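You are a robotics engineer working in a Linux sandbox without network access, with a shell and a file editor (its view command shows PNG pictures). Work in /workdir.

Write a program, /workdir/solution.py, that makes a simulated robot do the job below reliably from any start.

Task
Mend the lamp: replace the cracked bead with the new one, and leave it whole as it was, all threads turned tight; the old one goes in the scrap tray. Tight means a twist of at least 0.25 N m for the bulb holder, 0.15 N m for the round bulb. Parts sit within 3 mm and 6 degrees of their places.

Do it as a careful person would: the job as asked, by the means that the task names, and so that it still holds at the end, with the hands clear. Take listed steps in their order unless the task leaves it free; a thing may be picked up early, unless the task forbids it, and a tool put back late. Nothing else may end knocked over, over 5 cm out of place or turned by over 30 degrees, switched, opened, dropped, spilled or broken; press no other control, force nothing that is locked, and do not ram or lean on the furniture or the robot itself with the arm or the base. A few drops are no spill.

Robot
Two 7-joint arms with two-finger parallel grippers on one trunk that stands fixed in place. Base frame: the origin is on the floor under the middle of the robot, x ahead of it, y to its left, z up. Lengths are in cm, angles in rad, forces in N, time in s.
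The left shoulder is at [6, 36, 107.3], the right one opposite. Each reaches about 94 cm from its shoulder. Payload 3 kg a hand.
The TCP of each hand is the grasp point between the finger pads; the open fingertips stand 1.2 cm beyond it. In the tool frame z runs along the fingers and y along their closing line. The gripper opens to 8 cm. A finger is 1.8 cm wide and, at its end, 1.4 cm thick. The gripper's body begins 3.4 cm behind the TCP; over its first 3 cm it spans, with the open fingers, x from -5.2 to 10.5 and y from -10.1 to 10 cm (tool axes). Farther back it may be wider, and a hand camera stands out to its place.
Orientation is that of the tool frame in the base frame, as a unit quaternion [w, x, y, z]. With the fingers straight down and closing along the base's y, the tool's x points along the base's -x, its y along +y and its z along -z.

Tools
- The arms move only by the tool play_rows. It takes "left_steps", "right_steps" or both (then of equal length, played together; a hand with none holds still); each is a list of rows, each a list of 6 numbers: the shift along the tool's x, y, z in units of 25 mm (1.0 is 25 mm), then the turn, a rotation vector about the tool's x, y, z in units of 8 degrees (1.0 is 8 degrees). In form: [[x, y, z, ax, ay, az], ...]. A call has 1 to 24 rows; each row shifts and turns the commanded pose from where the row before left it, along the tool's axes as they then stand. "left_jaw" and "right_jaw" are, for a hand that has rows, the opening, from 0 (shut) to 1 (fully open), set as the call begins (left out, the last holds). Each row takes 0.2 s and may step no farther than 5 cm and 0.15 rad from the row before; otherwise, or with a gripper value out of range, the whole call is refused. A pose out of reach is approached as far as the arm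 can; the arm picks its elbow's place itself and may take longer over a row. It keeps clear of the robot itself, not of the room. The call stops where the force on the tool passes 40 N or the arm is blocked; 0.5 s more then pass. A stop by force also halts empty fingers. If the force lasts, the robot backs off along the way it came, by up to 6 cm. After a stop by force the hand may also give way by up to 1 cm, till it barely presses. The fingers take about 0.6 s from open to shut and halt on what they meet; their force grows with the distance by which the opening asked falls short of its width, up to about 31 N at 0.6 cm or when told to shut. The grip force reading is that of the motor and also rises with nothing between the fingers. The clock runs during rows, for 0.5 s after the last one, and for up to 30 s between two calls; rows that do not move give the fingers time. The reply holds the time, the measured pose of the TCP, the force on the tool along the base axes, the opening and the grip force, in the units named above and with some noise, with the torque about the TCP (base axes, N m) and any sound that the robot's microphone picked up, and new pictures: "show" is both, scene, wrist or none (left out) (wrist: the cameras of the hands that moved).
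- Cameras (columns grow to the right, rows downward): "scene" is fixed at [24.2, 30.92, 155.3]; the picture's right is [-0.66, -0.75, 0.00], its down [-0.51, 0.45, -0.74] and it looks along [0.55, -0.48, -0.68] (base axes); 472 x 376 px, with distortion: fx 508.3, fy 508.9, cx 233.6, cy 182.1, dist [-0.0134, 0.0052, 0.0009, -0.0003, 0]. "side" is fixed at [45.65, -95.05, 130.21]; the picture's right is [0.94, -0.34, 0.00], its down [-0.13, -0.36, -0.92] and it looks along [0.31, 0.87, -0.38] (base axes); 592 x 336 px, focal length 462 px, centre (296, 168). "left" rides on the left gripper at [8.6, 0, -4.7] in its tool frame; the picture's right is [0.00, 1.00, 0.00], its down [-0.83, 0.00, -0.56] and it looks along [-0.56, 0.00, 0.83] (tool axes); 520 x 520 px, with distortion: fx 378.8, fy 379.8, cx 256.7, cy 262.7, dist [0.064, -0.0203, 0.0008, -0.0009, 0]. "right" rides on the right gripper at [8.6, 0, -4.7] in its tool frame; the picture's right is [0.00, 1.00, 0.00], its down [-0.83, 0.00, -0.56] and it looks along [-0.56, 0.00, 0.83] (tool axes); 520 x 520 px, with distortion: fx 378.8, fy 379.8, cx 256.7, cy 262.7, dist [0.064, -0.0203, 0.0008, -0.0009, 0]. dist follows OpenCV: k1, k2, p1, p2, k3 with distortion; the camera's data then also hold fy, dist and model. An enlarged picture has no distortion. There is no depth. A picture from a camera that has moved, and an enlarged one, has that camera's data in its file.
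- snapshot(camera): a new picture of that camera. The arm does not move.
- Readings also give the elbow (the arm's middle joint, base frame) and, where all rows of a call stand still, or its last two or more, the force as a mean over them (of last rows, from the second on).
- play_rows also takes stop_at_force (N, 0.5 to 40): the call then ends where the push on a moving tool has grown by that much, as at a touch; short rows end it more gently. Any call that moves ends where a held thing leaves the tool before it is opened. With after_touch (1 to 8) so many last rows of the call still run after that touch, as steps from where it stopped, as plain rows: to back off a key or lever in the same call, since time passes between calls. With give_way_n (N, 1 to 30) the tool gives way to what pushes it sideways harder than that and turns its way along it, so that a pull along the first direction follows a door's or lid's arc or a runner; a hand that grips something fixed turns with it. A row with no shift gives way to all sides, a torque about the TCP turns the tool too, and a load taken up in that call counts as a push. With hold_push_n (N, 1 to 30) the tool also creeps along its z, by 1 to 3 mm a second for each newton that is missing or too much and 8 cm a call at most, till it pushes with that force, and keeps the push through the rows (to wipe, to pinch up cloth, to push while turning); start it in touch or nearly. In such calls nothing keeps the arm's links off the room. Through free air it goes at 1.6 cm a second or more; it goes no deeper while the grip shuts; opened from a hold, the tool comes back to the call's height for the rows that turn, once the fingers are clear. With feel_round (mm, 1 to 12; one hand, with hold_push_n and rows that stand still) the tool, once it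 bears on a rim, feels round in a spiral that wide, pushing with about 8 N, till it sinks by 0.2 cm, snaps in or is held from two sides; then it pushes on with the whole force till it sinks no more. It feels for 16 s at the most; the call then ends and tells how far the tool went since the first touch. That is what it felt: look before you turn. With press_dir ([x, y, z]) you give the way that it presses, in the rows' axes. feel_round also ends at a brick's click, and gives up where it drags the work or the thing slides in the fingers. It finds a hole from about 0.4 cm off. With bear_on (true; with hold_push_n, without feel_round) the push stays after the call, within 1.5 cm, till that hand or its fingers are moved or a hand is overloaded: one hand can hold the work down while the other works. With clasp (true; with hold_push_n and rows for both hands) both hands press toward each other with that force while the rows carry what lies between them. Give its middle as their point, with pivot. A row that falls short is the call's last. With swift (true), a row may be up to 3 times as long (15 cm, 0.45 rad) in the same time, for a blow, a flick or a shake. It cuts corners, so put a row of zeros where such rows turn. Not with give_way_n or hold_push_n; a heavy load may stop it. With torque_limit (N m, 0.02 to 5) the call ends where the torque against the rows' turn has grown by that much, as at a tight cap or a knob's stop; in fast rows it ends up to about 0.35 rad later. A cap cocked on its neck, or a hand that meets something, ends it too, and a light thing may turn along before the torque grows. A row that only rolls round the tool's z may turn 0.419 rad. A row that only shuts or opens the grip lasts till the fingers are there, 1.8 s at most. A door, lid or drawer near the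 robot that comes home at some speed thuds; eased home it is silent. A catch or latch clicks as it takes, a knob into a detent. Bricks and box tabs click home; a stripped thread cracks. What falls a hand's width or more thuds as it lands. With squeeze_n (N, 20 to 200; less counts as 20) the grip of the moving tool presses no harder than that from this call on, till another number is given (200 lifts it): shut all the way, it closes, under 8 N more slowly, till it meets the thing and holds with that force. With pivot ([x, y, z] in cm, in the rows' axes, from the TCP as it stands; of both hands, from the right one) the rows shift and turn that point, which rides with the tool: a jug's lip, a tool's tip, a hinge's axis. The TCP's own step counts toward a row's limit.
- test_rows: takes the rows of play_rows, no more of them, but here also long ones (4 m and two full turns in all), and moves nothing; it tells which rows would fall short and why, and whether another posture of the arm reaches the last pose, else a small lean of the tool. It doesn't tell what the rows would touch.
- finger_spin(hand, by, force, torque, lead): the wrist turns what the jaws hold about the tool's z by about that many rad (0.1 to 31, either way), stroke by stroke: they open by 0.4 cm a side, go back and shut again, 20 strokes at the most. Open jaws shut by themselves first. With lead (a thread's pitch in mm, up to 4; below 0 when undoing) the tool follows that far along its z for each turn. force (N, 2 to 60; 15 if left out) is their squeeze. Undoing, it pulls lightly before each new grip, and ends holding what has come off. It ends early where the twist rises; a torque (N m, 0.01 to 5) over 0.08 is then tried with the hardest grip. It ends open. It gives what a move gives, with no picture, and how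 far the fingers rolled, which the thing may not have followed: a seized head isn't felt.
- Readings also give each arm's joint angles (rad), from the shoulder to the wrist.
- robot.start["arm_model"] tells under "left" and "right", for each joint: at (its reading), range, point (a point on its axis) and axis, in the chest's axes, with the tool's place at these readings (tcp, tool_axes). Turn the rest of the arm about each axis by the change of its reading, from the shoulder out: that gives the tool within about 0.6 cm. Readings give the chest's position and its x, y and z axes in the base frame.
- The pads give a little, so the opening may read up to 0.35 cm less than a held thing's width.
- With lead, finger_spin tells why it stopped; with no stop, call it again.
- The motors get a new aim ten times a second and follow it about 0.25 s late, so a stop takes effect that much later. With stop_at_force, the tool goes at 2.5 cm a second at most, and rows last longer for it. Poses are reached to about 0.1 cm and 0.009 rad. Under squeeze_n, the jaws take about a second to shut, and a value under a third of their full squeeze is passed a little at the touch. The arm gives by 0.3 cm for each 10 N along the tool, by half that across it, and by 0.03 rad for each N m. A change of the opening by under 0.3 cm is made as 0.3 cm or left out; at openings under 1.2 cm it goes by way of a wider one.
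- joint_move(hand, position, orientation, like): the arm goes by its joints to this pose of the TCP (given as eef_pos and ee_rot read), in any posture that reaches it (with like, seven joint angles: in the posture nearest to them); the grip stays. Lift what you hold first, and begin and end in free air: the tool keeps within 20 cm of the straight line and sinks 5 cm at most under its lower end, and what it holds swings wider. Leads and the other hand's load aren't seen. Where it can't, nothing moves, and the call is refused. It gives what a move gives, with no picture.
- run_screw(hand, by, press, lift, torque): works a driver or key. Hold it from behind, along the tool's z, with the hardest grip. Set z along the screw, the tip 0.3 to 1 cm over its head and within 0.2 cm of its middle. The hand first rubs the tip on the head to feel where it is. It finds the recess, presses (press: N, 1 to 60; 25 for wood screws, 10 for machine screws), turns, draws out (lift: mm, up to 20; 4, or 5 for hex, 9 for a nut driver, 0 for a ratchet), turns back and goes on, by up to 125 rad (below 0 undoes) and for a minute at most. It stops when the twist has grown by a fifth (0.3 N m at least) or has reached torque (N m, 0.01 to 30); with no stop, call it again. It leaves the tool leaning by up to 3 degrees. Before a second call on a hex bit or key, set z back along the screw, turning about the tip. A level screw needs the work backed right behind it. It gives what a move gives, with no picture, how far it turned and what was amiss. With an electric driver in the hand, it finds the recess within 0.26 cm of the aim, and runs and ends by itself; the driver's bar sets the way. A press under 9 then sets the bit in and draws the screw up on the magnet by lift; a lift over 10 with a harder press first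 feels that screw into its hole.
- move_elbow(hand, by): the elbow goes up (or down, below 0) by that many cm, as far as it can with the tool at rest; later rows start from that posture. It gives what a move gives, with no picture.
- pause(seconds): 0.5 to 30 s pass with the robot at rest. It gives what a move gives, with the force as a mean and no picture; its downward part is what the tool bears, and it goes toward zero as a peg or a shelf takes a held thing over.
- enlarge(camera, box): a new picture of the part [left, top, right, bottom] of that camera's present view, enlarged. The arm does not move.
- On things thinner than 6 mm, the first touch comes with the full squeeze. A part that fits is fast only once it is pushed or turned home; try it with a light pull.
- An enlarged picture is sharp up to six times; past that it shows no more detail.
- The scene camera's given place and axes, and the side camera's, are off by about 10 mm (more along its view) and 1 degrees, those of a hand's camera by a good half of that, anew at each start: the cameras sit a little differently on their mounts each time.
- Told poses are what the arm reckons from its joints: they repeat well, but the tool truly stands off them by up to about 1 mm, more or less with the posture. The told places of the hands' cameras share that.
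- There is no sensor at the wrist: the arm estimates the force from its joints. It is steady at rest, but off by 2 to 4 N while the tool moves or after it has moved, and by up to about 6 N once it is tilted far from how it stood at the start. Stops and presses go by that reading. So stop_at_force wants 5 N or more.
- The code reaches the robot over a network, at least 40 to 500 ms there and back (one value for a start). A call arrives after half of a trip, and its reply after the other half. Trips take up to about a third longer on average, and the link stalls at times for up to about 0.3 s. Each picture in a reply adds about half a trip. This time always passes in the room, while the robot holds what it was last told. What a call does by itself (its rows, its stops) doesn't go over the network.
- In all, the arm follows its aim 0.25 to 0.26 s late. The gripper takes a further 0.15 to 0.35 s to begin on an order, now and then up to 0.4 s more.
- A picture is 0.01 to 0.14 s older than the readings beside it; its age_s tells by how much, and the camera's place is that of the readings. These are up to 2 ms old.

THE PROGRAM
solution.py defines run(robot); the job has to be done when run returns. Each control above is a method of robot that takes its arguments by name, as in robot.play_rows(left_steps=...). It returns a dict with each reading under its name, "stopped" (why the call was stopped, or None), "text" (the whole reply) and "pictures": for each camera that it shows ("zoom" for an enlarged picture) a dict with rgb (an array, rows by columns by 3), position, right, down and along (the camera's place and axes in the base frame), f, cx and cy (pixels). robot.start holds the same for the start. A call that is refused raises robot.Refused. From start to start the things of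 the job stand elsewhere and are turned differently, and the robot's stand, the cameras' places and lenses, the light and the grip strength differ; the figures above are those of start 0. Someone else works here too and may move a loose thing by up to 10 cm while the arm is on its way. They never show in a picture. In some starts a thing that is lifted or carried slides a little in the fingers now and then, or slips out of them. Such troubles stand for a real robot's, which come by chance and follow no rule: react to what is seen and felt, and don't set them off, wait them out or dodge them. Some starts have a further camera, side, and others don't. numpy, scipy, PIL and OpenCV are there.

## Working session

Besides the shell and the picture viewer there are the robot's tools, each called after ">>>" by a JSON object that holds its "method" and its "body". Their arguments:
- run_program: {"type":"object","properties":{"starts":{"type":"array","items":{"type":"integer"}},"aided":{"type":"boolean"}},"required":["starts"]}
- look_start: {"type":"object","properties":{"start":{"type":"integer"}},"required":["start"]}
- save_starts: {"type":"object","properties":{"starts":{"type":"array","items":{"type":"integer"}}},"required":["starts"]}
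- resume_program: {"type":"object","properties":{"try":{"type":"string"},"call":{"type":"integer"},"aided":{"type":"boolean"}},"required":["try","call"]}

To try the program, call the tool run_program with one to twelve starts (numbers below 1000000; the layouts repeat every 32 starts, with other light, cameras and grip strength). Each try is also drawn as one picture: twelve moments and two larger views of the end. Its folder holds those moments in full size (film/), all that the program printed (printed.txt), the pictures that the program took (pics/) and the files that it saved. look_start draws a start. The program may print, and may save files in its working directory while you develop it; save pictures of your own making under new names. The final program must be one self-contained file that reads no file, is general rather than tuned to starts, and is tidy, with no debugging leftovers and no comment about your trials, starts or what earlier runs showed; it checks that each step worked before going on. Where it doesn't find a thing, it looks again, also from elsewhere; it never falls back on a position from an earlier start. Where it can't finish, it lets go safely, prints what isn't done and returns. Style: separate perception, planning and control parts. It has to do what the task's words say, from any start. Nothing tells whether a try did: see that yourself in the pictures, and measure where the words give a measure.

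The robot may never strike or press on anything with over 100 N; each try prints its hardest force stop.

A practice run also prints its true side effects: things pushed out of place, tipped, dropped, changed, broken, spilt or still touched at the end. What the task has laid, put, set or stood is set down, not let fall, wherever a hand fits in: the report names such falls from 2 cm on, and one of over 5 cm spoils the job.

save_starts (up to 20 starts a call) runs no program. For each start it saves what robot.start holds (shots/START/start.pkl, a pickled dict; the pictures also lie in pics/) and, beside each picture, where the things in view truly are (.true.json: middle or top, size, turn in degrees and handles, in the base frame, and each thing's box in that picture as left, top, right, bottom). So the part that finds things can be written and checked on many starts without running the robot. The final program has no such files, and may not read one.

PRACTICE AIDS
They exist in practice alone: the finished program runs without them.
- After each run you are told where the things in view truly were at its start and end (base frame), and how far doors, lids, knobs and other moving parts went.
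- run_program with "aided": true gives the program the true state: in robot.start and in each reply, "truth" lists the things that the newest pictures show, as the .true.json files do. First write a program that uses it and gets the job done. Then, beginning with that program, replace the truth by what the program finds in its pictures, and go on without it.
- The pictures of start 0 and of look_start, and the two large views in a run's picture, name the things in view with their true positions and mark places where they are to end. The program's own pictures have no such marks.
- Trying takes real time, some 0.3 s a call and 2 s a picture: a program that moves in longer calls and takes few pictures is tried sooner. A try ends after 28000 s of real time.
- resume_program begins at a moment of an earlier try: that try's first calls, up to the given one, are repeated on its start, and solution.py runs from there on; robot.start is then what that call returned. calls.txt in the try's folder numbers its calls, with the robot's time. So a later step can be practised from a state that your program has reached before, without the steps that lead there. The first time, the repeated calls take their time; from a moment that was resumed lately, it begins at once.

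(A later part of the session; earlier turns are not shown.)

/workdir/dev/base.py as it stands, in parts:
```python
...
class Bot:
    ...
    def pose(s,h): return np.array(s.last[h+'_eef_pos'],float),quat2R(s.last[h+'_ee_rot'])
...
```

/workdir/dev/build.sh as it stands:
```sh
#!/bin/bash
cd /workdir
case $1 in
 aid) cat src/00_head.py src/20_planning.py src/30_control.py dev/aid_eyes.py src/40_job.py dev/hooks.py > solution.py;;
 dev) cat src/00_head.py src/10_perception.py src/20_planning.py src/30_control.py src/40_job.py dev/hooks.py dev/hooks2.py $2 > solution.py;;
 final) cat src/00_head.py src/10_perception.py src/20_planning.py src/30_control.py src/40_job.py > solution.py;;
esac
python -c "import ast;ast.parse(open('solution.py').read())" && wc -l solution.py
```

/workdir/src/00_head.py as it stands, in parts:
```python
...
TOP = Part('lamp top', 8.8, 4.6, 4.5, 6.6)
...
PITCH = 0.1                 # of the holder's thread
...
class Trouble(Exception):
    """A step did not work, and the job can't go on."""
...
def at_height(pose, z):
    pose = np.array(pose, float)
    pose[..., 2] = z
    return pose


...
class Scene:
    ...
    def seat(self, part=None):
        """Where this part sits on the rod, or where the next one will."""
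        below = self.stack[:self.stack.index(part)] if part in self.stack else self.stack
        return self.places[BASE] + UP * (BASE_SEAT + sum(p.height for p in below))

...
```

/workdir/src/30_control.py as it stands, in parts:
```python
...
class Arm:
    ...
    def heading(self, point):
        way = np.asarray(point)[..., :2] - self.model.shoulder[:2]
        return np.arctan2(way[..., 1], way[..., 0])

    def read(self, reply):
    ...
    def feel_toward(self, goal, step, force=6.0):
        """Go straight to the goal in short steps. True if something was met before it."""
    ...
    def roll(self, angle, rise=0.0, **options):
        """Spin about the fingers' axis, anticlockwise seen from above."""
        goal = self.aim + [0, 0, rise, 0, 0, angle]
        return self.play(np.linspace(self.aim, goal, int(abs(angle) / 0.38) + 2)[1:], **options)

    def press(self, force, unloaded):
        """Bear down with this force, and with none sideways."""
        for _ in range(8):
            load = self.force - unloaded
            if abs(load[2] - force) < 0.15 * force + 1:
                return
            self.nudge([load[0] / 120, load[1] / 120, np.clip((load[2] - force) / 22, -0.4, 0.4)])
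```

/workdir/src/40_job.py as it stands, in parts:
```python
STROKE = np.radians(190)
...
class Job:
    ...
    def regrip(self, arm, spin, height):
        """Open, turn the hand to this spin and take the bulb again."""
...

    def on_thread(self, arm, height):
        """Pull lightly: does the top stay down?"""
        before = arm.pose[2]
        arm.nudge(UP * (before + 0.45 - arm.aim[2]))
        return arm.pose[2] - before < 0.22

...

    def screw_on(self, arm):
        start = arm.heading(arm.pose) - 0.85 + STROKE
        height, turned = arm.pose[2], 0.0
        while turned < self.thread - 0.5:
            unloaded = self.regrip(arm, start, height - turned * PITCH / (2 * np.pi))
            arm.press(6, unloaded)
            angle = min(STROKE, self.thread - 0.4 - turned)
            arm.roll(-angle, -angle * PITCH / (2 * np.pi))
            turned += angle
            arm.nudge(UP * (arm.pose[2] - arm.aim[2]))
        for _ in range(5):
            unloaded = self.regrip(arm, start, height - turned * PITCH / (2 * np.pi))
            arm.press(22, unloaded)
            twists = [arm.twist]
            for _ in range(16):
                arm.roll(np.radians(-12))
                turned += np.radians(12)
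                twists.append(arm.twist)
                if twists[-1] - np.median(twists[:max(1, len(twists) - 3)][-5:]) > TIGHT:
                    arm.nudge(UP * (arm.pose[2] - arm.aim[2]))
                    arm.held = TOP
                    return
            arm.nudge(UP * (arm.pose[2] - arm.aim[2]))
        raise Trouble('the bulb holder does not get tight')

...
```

```bash
cd /workdir && cat runs/018_start0/log.txt | cut -c1-220
```

```text
> rest left
      [1] 2.9 l n11  [ 36.07  25.27 115.25] F [-1.   1.7  1.1] M 0.21 w 8.0 q4 2.54 q7 0.45
      [2] 5.1 r n6  [ 51.94 -24.02 118.  ] F [-0.4 -0.1  0.5] M 0.06 w 8.0 q4 2.09 q7 0.22
      [4] 7.1 r n3  [ 56.66 -21.6  111.97] F [ 0.3 -0.1  0.1] M 0.01 w 8.0 q4 2.05 q7 0.26
      [6] 9.3 r n5  [ 67.61 -19.65 105.98] F [-0.8  0.4  0.1] M 0.01 w 8.0 q4 1.73 q7 0.05
      [8] 13.4 r n14  [ 70.56 -19.63  99.96] F [-0.4  0.4  0.4] M 0.0 w 8.0 q4 1.67 q7 1.21
      [10] 18.3 r n18  [ 70.62 -19.62 101.02] F [ 0.3 -0.5 -0.1] M -0.01 w 8.0 q4 1.66 q7 -0.33
      [12] 22.6 r n15  [ 70.6  -19.59  99.94] F [ 0.4  0.7 -0.7] M -0.04 w 8.0 q4 1.67 q7 -1.57
      [14] 26.8 r n15  [ 70.59 -19.64 102.05] F [-0.2  0.7 -0.2] M 0.09 w 8.0 q4 1.64 q7 -2.81
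      [16] 29.2 r n5  [ 66.55 -22.69 103.04] F [1.4 0.7 0.2] M -0.01 w 8.0 q4 2.17 q7 -2.77
      [18] 33.9 r n17  [ 66.09 -21.12 101.52] F [1.4 0.1 0.3] M 0.15 w 8.0 q4 2.20 q7 -1.21
      [19] 38.1 r n17  [ 65.6  -19.65  99.95] F [ 0.3  0.9 -0.2] M 0.09 w 8.0 q4 2.22 q7 0.38
> take right lamp top
> reach_for right lamp top
> plan_grip right lamp top
> choose right [ 70.6 -19.6  86.2] 6.60 6.10 (lamp top, lamp base)
< choose ([ 70.6  -19.6   92.8    0.     0.     0.25], 2.50) cpu 0.0
< plan_grip ([ 70.6  -19.6   92.8    0.     0.     0.25], 2.50) cpu 0.0
> travel right [ 70.6  -19.6   92.8    0.     0.     0.25]
      [21] 41.2 r n9 right_jaw=0.76 [ 70.56 -19.59  97.88] F [ 0.8 -0.6 -0.1] M 0.02 w 6.08 q4 1.69 q7 0.11
      [23] 42.7 r n1  [ 70.55 -19.6   97.77] F [ 0.8 -0.2 -0.3] M 0.03 w 6.08 q4 1.70 q7 0.12
      [24] 45.9 r n12 stop_at_force=8 [ 70.57 -19.62  92.74] F [ 0.9 -0.4  0.4] M 0.02 w 6.08 q4 1.73 q7 0.13 foot -109 hold 0 z86.2
      [25] 46.9 r n1  [ 70.57 -19.63  92.76] F [ 0.9 -0.4  0.3] M 0.05 w 6.08 q4 1.73 q7 0.13 foot -109 hold 0 z86.2
> unscrew right
> regrip right -0.60 92.80
      [26] 48.5 r n1 right_jaw=0.71 [ 70.57 -19.63  92.76] F [ 0.9 -0.4  0.3] M 0.0 w 5.69 q4 1.73 q7 0.13 foot -109 hold 0 z86.2
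      [27] 49.9 r n3  [ 70.61 -19.69  92.76] F [ 0.  -0.1 -0.5] M 0.01 w 5.69 q4 1.73 q7 0.93 foot -109 hold 0 z86.2
      [28] 50.9 r n1  [ 70.59 -19.65  92.73] F [ 0.2 -0.  -0.5] M 0.0 w 5.69 q4 1.73 q7 0.93 foot -109 hold 0 z86.2
> shut_on right lamp top
      [29] 52.9 r n1 right_jaw=0.00 [ 70.59 -19.65  92.74] F [ 0.1 -0.1 -0.5] M 0.02 w 4.33 q4 1.73 q7 0.93 foot -109 hold 0 z86.2
< regrip [ 0.19 -0.03 -0.54] cpu 0.0
      [30] 54.3 r n3  [ 70.59 -19.65  92.74] F [-1.1 -0.4  3.1] M 0.03 w 4.33 q4 1.73 q7 0.93 foot -109 hold 0 z86.2
      [31] 55.7 r n3  [ 70.58 -19.65  92.74] F [ 0.2 -1.4  4.4] M 0.04 w 4.33 q4 1.73 q7 0.93 foot -109 hold 0 z86.2
      [32] 58.3 r n9  [ 70.57 -19.61  92.78] F [-1.7 -2.8  4.8] M 0.07 w 4.33 q4 1.70 q7 -2.15 foot -109 hold -170 z86.2
> on_thread right 92.80
      [33] 59.7 r n3  [ 70.57 -19.62  92.78] F [ 1.4 -0.3 -9.9] M 0.09 w 4.33 q4 1.71 q7 -2.15 foot -109 hold -170 z86.2
< on_thread True cpu 0.0
      [34] 61.1 r n3  [ 70.57 -19.62  92.78] F [-1.6 -1.  -0.7] M 0.12 w 4.33 q4 1.71 q7 -2.15 foot -109 hold -170 z86.2
> regrip right -0.60 92.85
      [35] 62.7 r n1 right_jaw=0.71 [ 70.58 -19.61  92.78] F [-0.1 -0.6 -0.9] M 0.11 w 5.69 q4 1.71 q7 -2.15 foot -109 hold -170 z86.2
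      [36] 65.3 r n9  [ 70.5  -19.59  92.87] F [ 0.8  0.3 -0.5] M 0.1 w 5.69 q4 1.74 q7 0.93 foot -109 hold -170 z86.2
      [37] 66.3 r n1  [ 70.58 -19.58  92.85] F [ 0.7 -0.1 -0.9] M 0.01 w 5.69 q4 1.73 q7 0.93 foot -109 hold -170 z86.2
> shut_on right lamp top
      [38] 68.2 r n1 right_jaw=0.00 [ 70.57 -19.61  92.85] F [ 0.2 -0.6 -1. ] M 0.03 w 4.33 q4 1.73 q7 0.93 foot -109 hold -170 z86.2
< regrip [ 0.7 -0.1 -0.9] cpu 0.0
      [39] 69.6 r n3  [ 70.57 -19.61  92.85] F [-1.7 -1.3  3.8] M 0.02 w 4.33 q4 1.73 q7 0.93 foot -109 hold -170 z86.2
      [40] 72.2 r n9  [ 70.62 -19.67  92.92] F [ 1.1 -0.7  4.5] M 0.01 w 4.33 q4 1.71 q7 -2.14 foot -109 hold 19 z86.3
> on_thread right 92.80
      [41] 73.6 r n3  [ 70.53 -19.6   92.95] F [  1.9   0.1 -11.4] M 0.15 w 4.33 q4 1.71 q7 -2.15 foot -109 hold 19 z86.3
< on_thread True cpu 0.0
      [42] 75.0 r n3  [ 70.59 -19.58  92.95] F [ 1.8  1.5 -6. ] M 0.13 w 4.33 q4 1.71 q7 -2.15 foot -109 hold 19 z86.3
> regrip right -0.60 92.91
      [43] 77.3 r n1 right_jaw=0.71 [ 70.66 -19.52  92.91] F [ 1.1  0.6 -0.5] M 0.13 w 5.73 q4 1.70 q7 -2.15 foot -109 hold 19 z86.3
      [44] 79.9 r n9  [ 70.6  -19.62  93.01] F [-0.1 -0.5 -1.2] M 0.04 w 5.73 q4 1.73 q7 0.93 foot -109 hold 19 z86.3
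      [45] 80.9 r n1  [ 70.61 -19.62  92.9 ] F [-0.8 -0.5 -1.3] M 0.02 w 5.73 q4 1.73 q7 0.92 foot -109 hold 19 z86.3
> shut_on right lamp top
      [46] 82.9 r n1 right_jaw=0.00 [ 70.63 -19.57  92.92] F [ 1.   1.2 -0.8] M 0.03 w 4.33 q4 1.73 q7 0.93 foot -109 hold 19 z86.3
< regrip [-0.8 -0.5 -1.3] cpu 0.0
      [47] 84.2 r n3  [ 70.64 -19.54  92.93] F [1.3 1.8 2.3] M 0.07 w 4.33 q4 1.73 q7 0.93 foot -109 hold 19 z86.3
      [48] 85.7 r n3  [ 70.65 -19.54  92.93] F [0.2 1.5 4.2] M 0.06 w 4.33 q4 1.73 q7 0.93 foot -109 hold 19 z86.3
      [49] 88.2 r n9  [ 70.59 -19.49  92.98] F [-3.9  0.   6.7] M -0.02 w 4.33 q4 1.70 q7 -2.15 foot -109 hold -151 z86.3
> on_thread right 92.80
      [50] 89.7 r n3  [ 70.56 -19.63  93.02] F [  0.5   0.3 -10.7] M -0.02 w 4.33 q4 1.71 q7 -2.16 foot -109 hold -151 z86.4
< on_thread True cpu 0.0
      [51] 91.1 r n3  [ 70.61 -19.58  92.97] F [-0.3 -0.1 -5.3] M 0.04 w 4.33 q4 1.71 q7 -2.15 foot -109 hold -151 z86.3
> regrip right -0.60 92.96
      [52] 92.7 r n1 right_jaw=0.71 [ 70.63 -19.6   92.99] F [-0.2 -0.1 -0.4] M 0.03 w 5.73 q4 1.71 q7 -2.15 foot -109 hold -151 z86.3
      [53] 95.3 r n9  [ 70.57 -19.58  93.08] F [ 0.6 -1.  -0.9] M 0.05 w 5.73 q4 1.72 q7 0.93 foot -109 hold -151 z86.3
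      [54] 96.3 r n1  [ 70.58 -19.58  93.08] F [ 0.6 -0.3 -1.1] M 0.06 w 5.73 q4 1.73 q7 0.93 foot -109 hold -151 z86.3
      [55] 97.5 r n2  [ 70.59 -19.54  92.95] F [ 0.4 -0.5 -0.9] M 0.05 w 5.73 q4 1.73 q7 0.93 foot -109 hold -151 z86.3
> shut_on right lamp top
      [56] 99.4 r n1 right_jaw=0.00 [ 70.64 -19.61  92.98] F [ 1.2  0.9 -0.2] M 0.02 w 4.33 q4 1.73 q7 0.92 foot -109 hold -151 z86.3
< regrip [ 0.4 -0.5 -0.9] cpu 0.0
      [57] 100.8 r n3  [ 70.65 -19.6   92.98] F [-0.9  0.3  4.7] M 0.01 w 4.33 q4 1.73 q7 0.92 foot -109 hold -151 z86.3
      [58] 103.4 r n9  [ 70.67 -19.61  93.03] F [5.1 0.7 5.5] M 0.0 w 4.33 q4 1.70 q7 -2.15 foot -109 hold 39 z86.4
> on_thread right 92.80
      [59] 104.8 r n3  [ 70.53 -19.65  93.12] F [  0.4   0.9 -11.9] M 0.01 w 4.33 q4 1.71 q7 -2.16 foot -109 hold 39 z86.5
< on_thread True cpu 0.0
      [60] 106.2 r n3  [ 70.63 -19.6   93.04] F [ 1.  -0.3 -8.9] M 0.11 w 4.33 q4 1.70 q7 -2.16 foot -109 hold 39 z86.4
> regrip right -0.60 93.01
      [61] 107.8 r n1 right_jaw=0.71 [ 70.66 -19.59  93.05] F [-0.  -0.3 -2. ] M 0.09 w 5.73 q4 1.70 q7 -2.16 foot -109 hold 39 z86.4
      [62] 110.4 r n9  [ 70.62 -19.65  93.15] F [-0.2 -0.3 -0.4] M 0.04 w 5.73 q4 1.73 q7 0.93 foot -109 hold 39 z86.4
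      [63] 111.4 r n1  [ 70.61 -19.64  93.14] F [-0.8 -0.3 -1.3] M 0.0 w 5.73 q4 1.73 q7 0.92 foot -109 hold 39 z86.4
      [64] 112.6 r n2  [ 70.54 -19.58  92.97] F [-0.9  0.  -1.4] M 0.03 w 5.73 q4 1.73 q7 0.92 foot -109 hold 39 z86.4
> shut_on right lamp top
      [65] 114.5 r n1 right_jaw=0.00 [ 70.55 -19.57  92.97] F [-0.8  0.2 -1.3] M -0.01 w 4.33 q4 1.73 q7 0.92 foot -109 hold 39 z86.4
< regrip [-0.9  0.  -1.4] cpu 0.0
      [66] 115.9 r n3  [ 70.56 -19.57  92.97] F [-2.1 -0.3  2.2] M 0.0 w 4.33 q4 1.73 q7 0.92 foot -109 hold 39 z86.4
      [67] 117.3 r n3  [ 70.56 -19.57  92.96] F [-2.8 -0.5  4. ] M 0.0 w 4.33 q4 1.73 q7 0.92 foot -109 hold 39 z86.4
      [68] 120.0 r n9  [ 70.69 -19.63  93.01] F [ 5.  -1.1  4.3] M 0.12 w 4.33 q4 1.71 q7 -2.16 foot -109 hold -131 z86.5
> on_thread right 92.80
      [69] 121.4 r n3  [ 70.52 -19.56  93.13] F [  1.   -0.  -12.8] M 0.04 w 4.33 q4 1.71 q7 -2.16 foot -109 hold -131 z86.5
< on_thread True cpu 0.0
      [70] 122.8 r n3  [ 70.61 -19.57  93.04] F [ 1.6 -0.5 -7.9] M 0.12 w 4.33 q4 1.71 q7 -2.16 foot -109 hold -131 z86.5
> regrip right -0.60 93.06
      [71] 125.0 r n1 right_jaw=0.71 [ 70.71 -19.6   93.  ] F [ 0.9 -0.3 -0.5] M 0.05 w 5.69 q4 1.70 q7 -2.16 foot -109 hold -131 z86.4
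      [72] 127.8 r n9  [ 70.52 -19.52  93.19] F [0.  0.6 0.8] M 0.14 w 5.69 q4 1.73 q7 0.91 foot -109 hold -131 z86.4
      [73] 128.8 r n1  [ 70.6  -19.61  93.17] F [-0.1  0.4  0.5] M 0.14 w 5.69 q4 1.73 q7 0.91 foot -109 hold -131 z86.4
      [74] 130.0 r n2  [ 70.54 -19.63  93.05] F [-0.2  0.5 -0.9] M 0.04 w 5.69 q4 1.73 q7 0.92 foot -109 hold -131 z86.4
> shut_on right lamp top
      [75] 131.7 r n1 right_jaw=0.00 [ 70.58 -19.54  93.06] F [ 1.9  1.7 -0.5] M 0.12 w 4.33 q4 1.73 q7 0.92 foot -109 hold -131 z86.4
< regrip [-0.2  0.5 -0.9] cpu 0.0
      [76] 133.1 r n3  [ 70.59 -19.53  93.06] F [0.1 0.7 2.9] M 0.16 w 4.33 q4 1.73 q7 0.92 foot -109 hold -131 z86.4
      [77] 134.5 r n3  [ 70.6  -19.53  93.05] F [-0.9  0.3  4.8] M 0.19 w 4.33 q4 1.73 q7 0.92 foot -109 hold -131 z86.4
      [78] 137.1 r n9  [ 70.67 -19.58  93.13] F [4.4 1.1 4.9] M -0.02 w 4.33 q4 1.71 q7 -2.16 foot -109 hold 59 z86.5
> on_thread right 92.80
      [79] 138.5 r n3  [ 70.51 -19.63  93.33] F [  0.3   0.2 -11.7] M -0.02 w 4.33 q4 1.71 q7 -2.16 foot -109 hold 59 z86.7
< on_thread True cpu 0.0
      [80] 139.9 r n3  [ 70.58 -19.67  93.12] F [-0.3 -1.1 -7.5] M 0.0 w 4.33 q4 1.71 q7 -2.16 foot -109 hold 59 z86.5
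> regrip right -0.60 93.12
      [81] 142.2 r n1 right_jaw=0.71 [ 70.58 -19.67  93.13] F [ 0.5 -0.5 -0.1] M 0.01 w 5.73 q4 1.71 q7 -2.16 foot -109 hold 59 z86.5
      [82] 144.8 r n9  [ 70.54 -19.59  93.34] F [ 0.2  0.2 -1.4] M 0.06 w 5.73 q4 1.73 q7 0.91 foot -109 hold 59 z86.5
      [83] 145.8 r n1  [ 70.55 -19.6   93.34] F [-0.3  0.1 -1.2] M 0.08 w 5.73 q4 1.73 q7 0.90 foot -109 hold 59 z86.5
      [84] 147.0 r n2  [ 70.56 -19.61  93.1 ] F [-0.2  0.4 -0.4] M 0.14 w 5.73 q4 1.73 q7 0.90 foot -109 hold 59 z86.5
> shut_on right lamp top
      [85] 148.9 r n1 right_jaw=0.00 [ 70.54 -19.66  93.1 ] F [-2.2 -1.2 -0.2] M 0.05 w 4.33 q4 1.73 q7 0.91 foot -109 hold 59 z86.5
< regrip [-0.2  0.4 -0.4] cpu 0.0
      [86] 150.3 r n3  [ 70.54 -19.66  93.09] F [-3.  -1.4  4.7] M 0.01 w 4.33 q4 1.73 q7 0.92 foot -109 hold 59 z86.5
      [87] 152.9 r n9  [ 70.56 -19.61  93.15] F [-5.5 -1.1  5.2] M 0.16 w 4.33 q4 1.70 q7 -2.16 foot -109 hold -111 z86.6
> on_thread right 92.80
      [88] 154.2 r n3  [ 70.61 -19.63  93.43] F [  0.    0.3 -12.3] M 0.11 w 4.33 q4 1.70 q7 -2.17 foot -109 hold -111 z86.8
< on_thread False cpu 0.0
      [89] 155.7 r n3 stop_at_force=8 [ 70.56 -19.65  94.92] F [ -0.6  -0.1 -12.7] M 0.0 w 4.33 q4 1.70 q7 -2.17
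   IN HAND lamp top [ 0.02 -0.09  6.62] expected [-0.03 -0.    6.56] tilt 0
> set_aside right (right)
> travel right [ 70.47 -36.1   80.56   0.     0.    -0.  ]
      [91] 160.4 r n17  [ 70.53 -27.88  96.66] F [  0.9   0.7 -11.4] M -0.04 w 4.33 q4 1.77 q7 -1.06
      [92] 165.1 r n20  [ 70.91 -36.13  92.91] F [-2.   0.1 -5. ] M 0.03 w 4.33 q4 1.83 q7 0.11 foot 96 hold -111 z86.6 stops so far: 1, the hardest at 48 N stopped in row 20 (right hand): the force on the tool passed it
! travel Trouble the right arm was stopped on its way: stopped in row 20 (right hand): the force on the tool passed its limit at 48 N (the readings are from after the stop); the commanded pose is now the measured one
! set_aside Trouble the right arm was stopped on its way: stopped in row 20 (right hand): the force on the tool passed its limit at 48 N (the readings are from after the stop); the commanded pose is now the measured one
```

View /workdir/runs/018_start0/film.png

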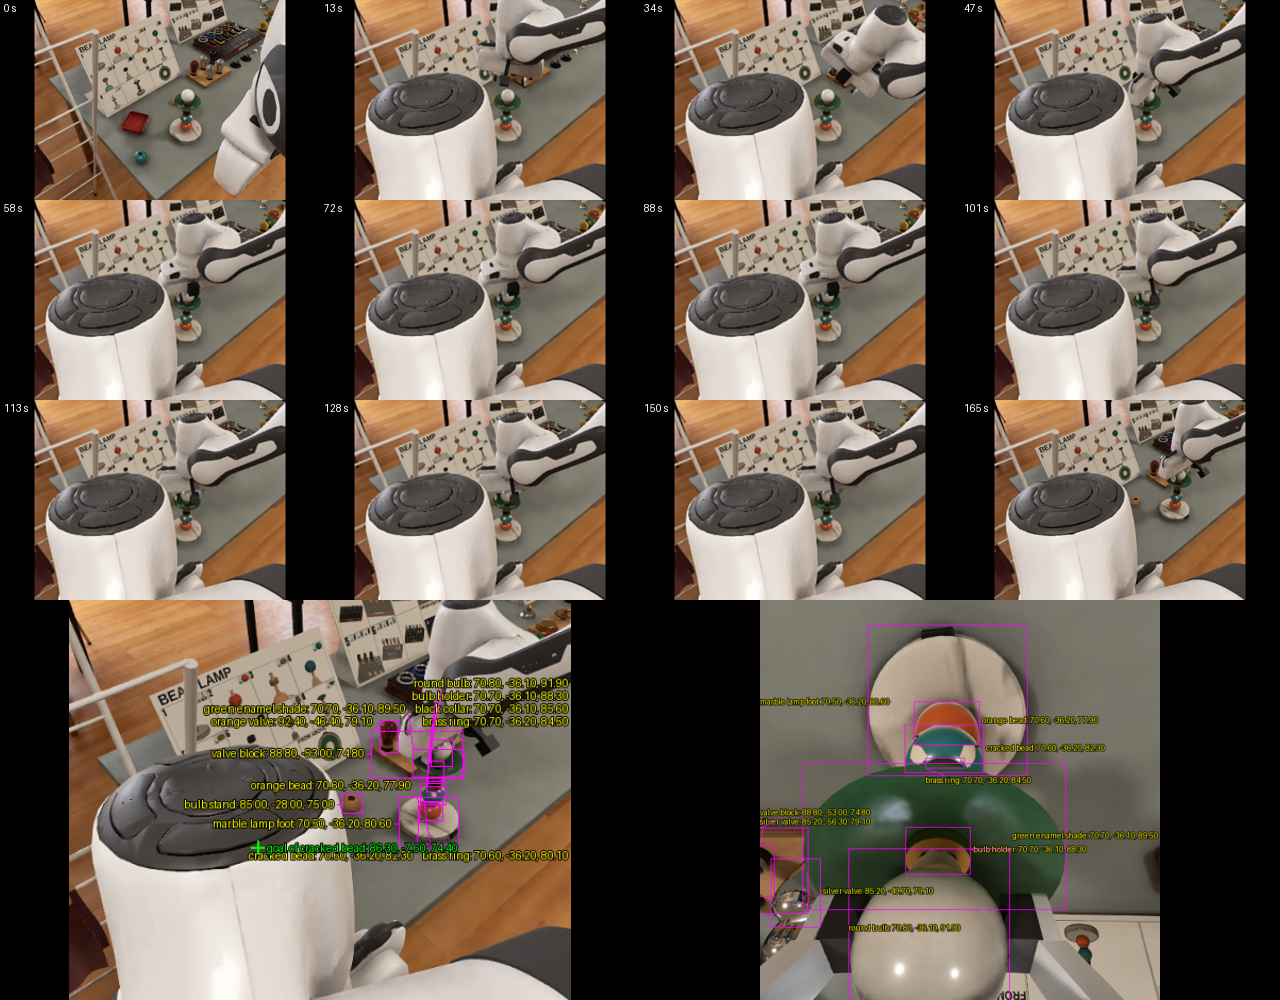

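```bash
cd /workdir && python - <<'E'
import re
p='src/40_job.py'; s=open(p).read()
a=s.index("    def on_thread"); b=s.index("    def screw_on")
s=s[:a]+'''    def on_thread(self, arm, unloaded):
        """Pull lightly: does the top stay down?"""
        arm.press(0, unloaded)
        before = arm.pose[2]
        for _ in range(3):
            if not arm.feel_toward(at_height(arm.aim, before + 1.0), 0.08, 5.5):
                return arm.force[2] - unloaded[2] < -8
            if arm.pose[2] < before + 0.25:
                break
        return True

    def unscrew(self, arm):
        start = arm.heading(arm.pose) - 0.85
        height = self.scene.seat(TOP)[2] + TOP.grip
        self.thread = 0.0
        for _ in range(16):
            unloaded = self.regrip(arm, start, height + self.thread * PITCH / (2 * np.pi))
            arm.press(6, unloaded)
            arm.roll(STROKE, STROKE * PITCH / (2 * np.pi))
            if not self.on_thread(arm, unloaded):
                return
            arm.press(0, unloaded)
            self.thread += STROKE
        raise Trouble('the bulb holder does not come off')

'''+s[b:]
open(p,'w').write(s)
p='src/30_control.py'; s=open(p).read()
s=s.replace("if abs(load[2] - force) < 0.15 * force + 1:","if abs(load[2] - force) < 0.1 * force + 1.6:")
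open(p,'w').write(s)
E
dev/build.sh aid
```

```text
793 solution.py
```

>>> {"method": "run_program", "body": {"starts": [0], "aided": true}}

```text
start 0: the program ran to its end; ended at 536 s after 310 calls; force stops 0; side effects: none; picture: runs/019_start0/film.png
truly, at the start (base frame, cm): marble lamp foot middle [70.8, -19.7, 80.5], turned -109.0 degrees; orange bead middle [70.6, -19.6, 77.9], turned -109.0 degrees; brass ring middle [70.6, -19.6, 80.1], turned -109.0 degrees; new bead middle [71.9, 0.8, 75.7], turned 101.0 degrees; brass ring middle [70.6, -19.6, 84.5], turned -109.0 degrees; black collar middle [70.6, -19.6, 85.6], turned -109.0 degrees; green enamel shade middle [70.6, -19.6, 89.1], turned -109.0 degrees; bulb holder middle [70.6, -19.6, 87.9], turned -109.0 degrees; round bulb middle [70.6, -19.6, 91.5], turned -109.0 degrees; cracked bead middle [70.6, -19.6, 82.3], turned -109.0 degrees; scrap top [86.3, -7.6, 74.4], turned -60.0 degrees
truly, at the end (base frame, cm): marble lamp foot middle [71.1, -19.8, 80.5], turned -111.0 degrees; orange bead middle [70.9, -19.8, 77.9], turned -111.0 degrees; brass ring middle [71.0, -19.8, 80.1], turned -111.0 degrees; new bead middle [70.9, -19.8, 82.3], turned 75.0 degrees; brass ring middle [70.9, -19.8, 84.5], turned -111.0 degrees; black collar middle [70.9, -19.8, 85.6], turned -110.0 degrees; green enamel shade middle [71.0, -19.8, 89.1], turned 129.0 degrees; bulb holder middle [70.9, -19.8, 87.9], turned 132.0 degrees; round bulb middle [70.9, -19.8, 91.5], turned 132.0 degrees; cracked bead middle [85.5, -7.7, 76.1], turned -88.0 degrees; scrap top [85.9, -7.3, 74.4], turned -60.0 degrees; drying tea towel middle [68.9, 39.8, 118.6], its own corners [[69.4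, 28.9, 106.8], [69.6, 50.9, 108.5], [68.3, 49.8, 107.4], [68.7, 27.9, 109.3]], 6% lying open
```

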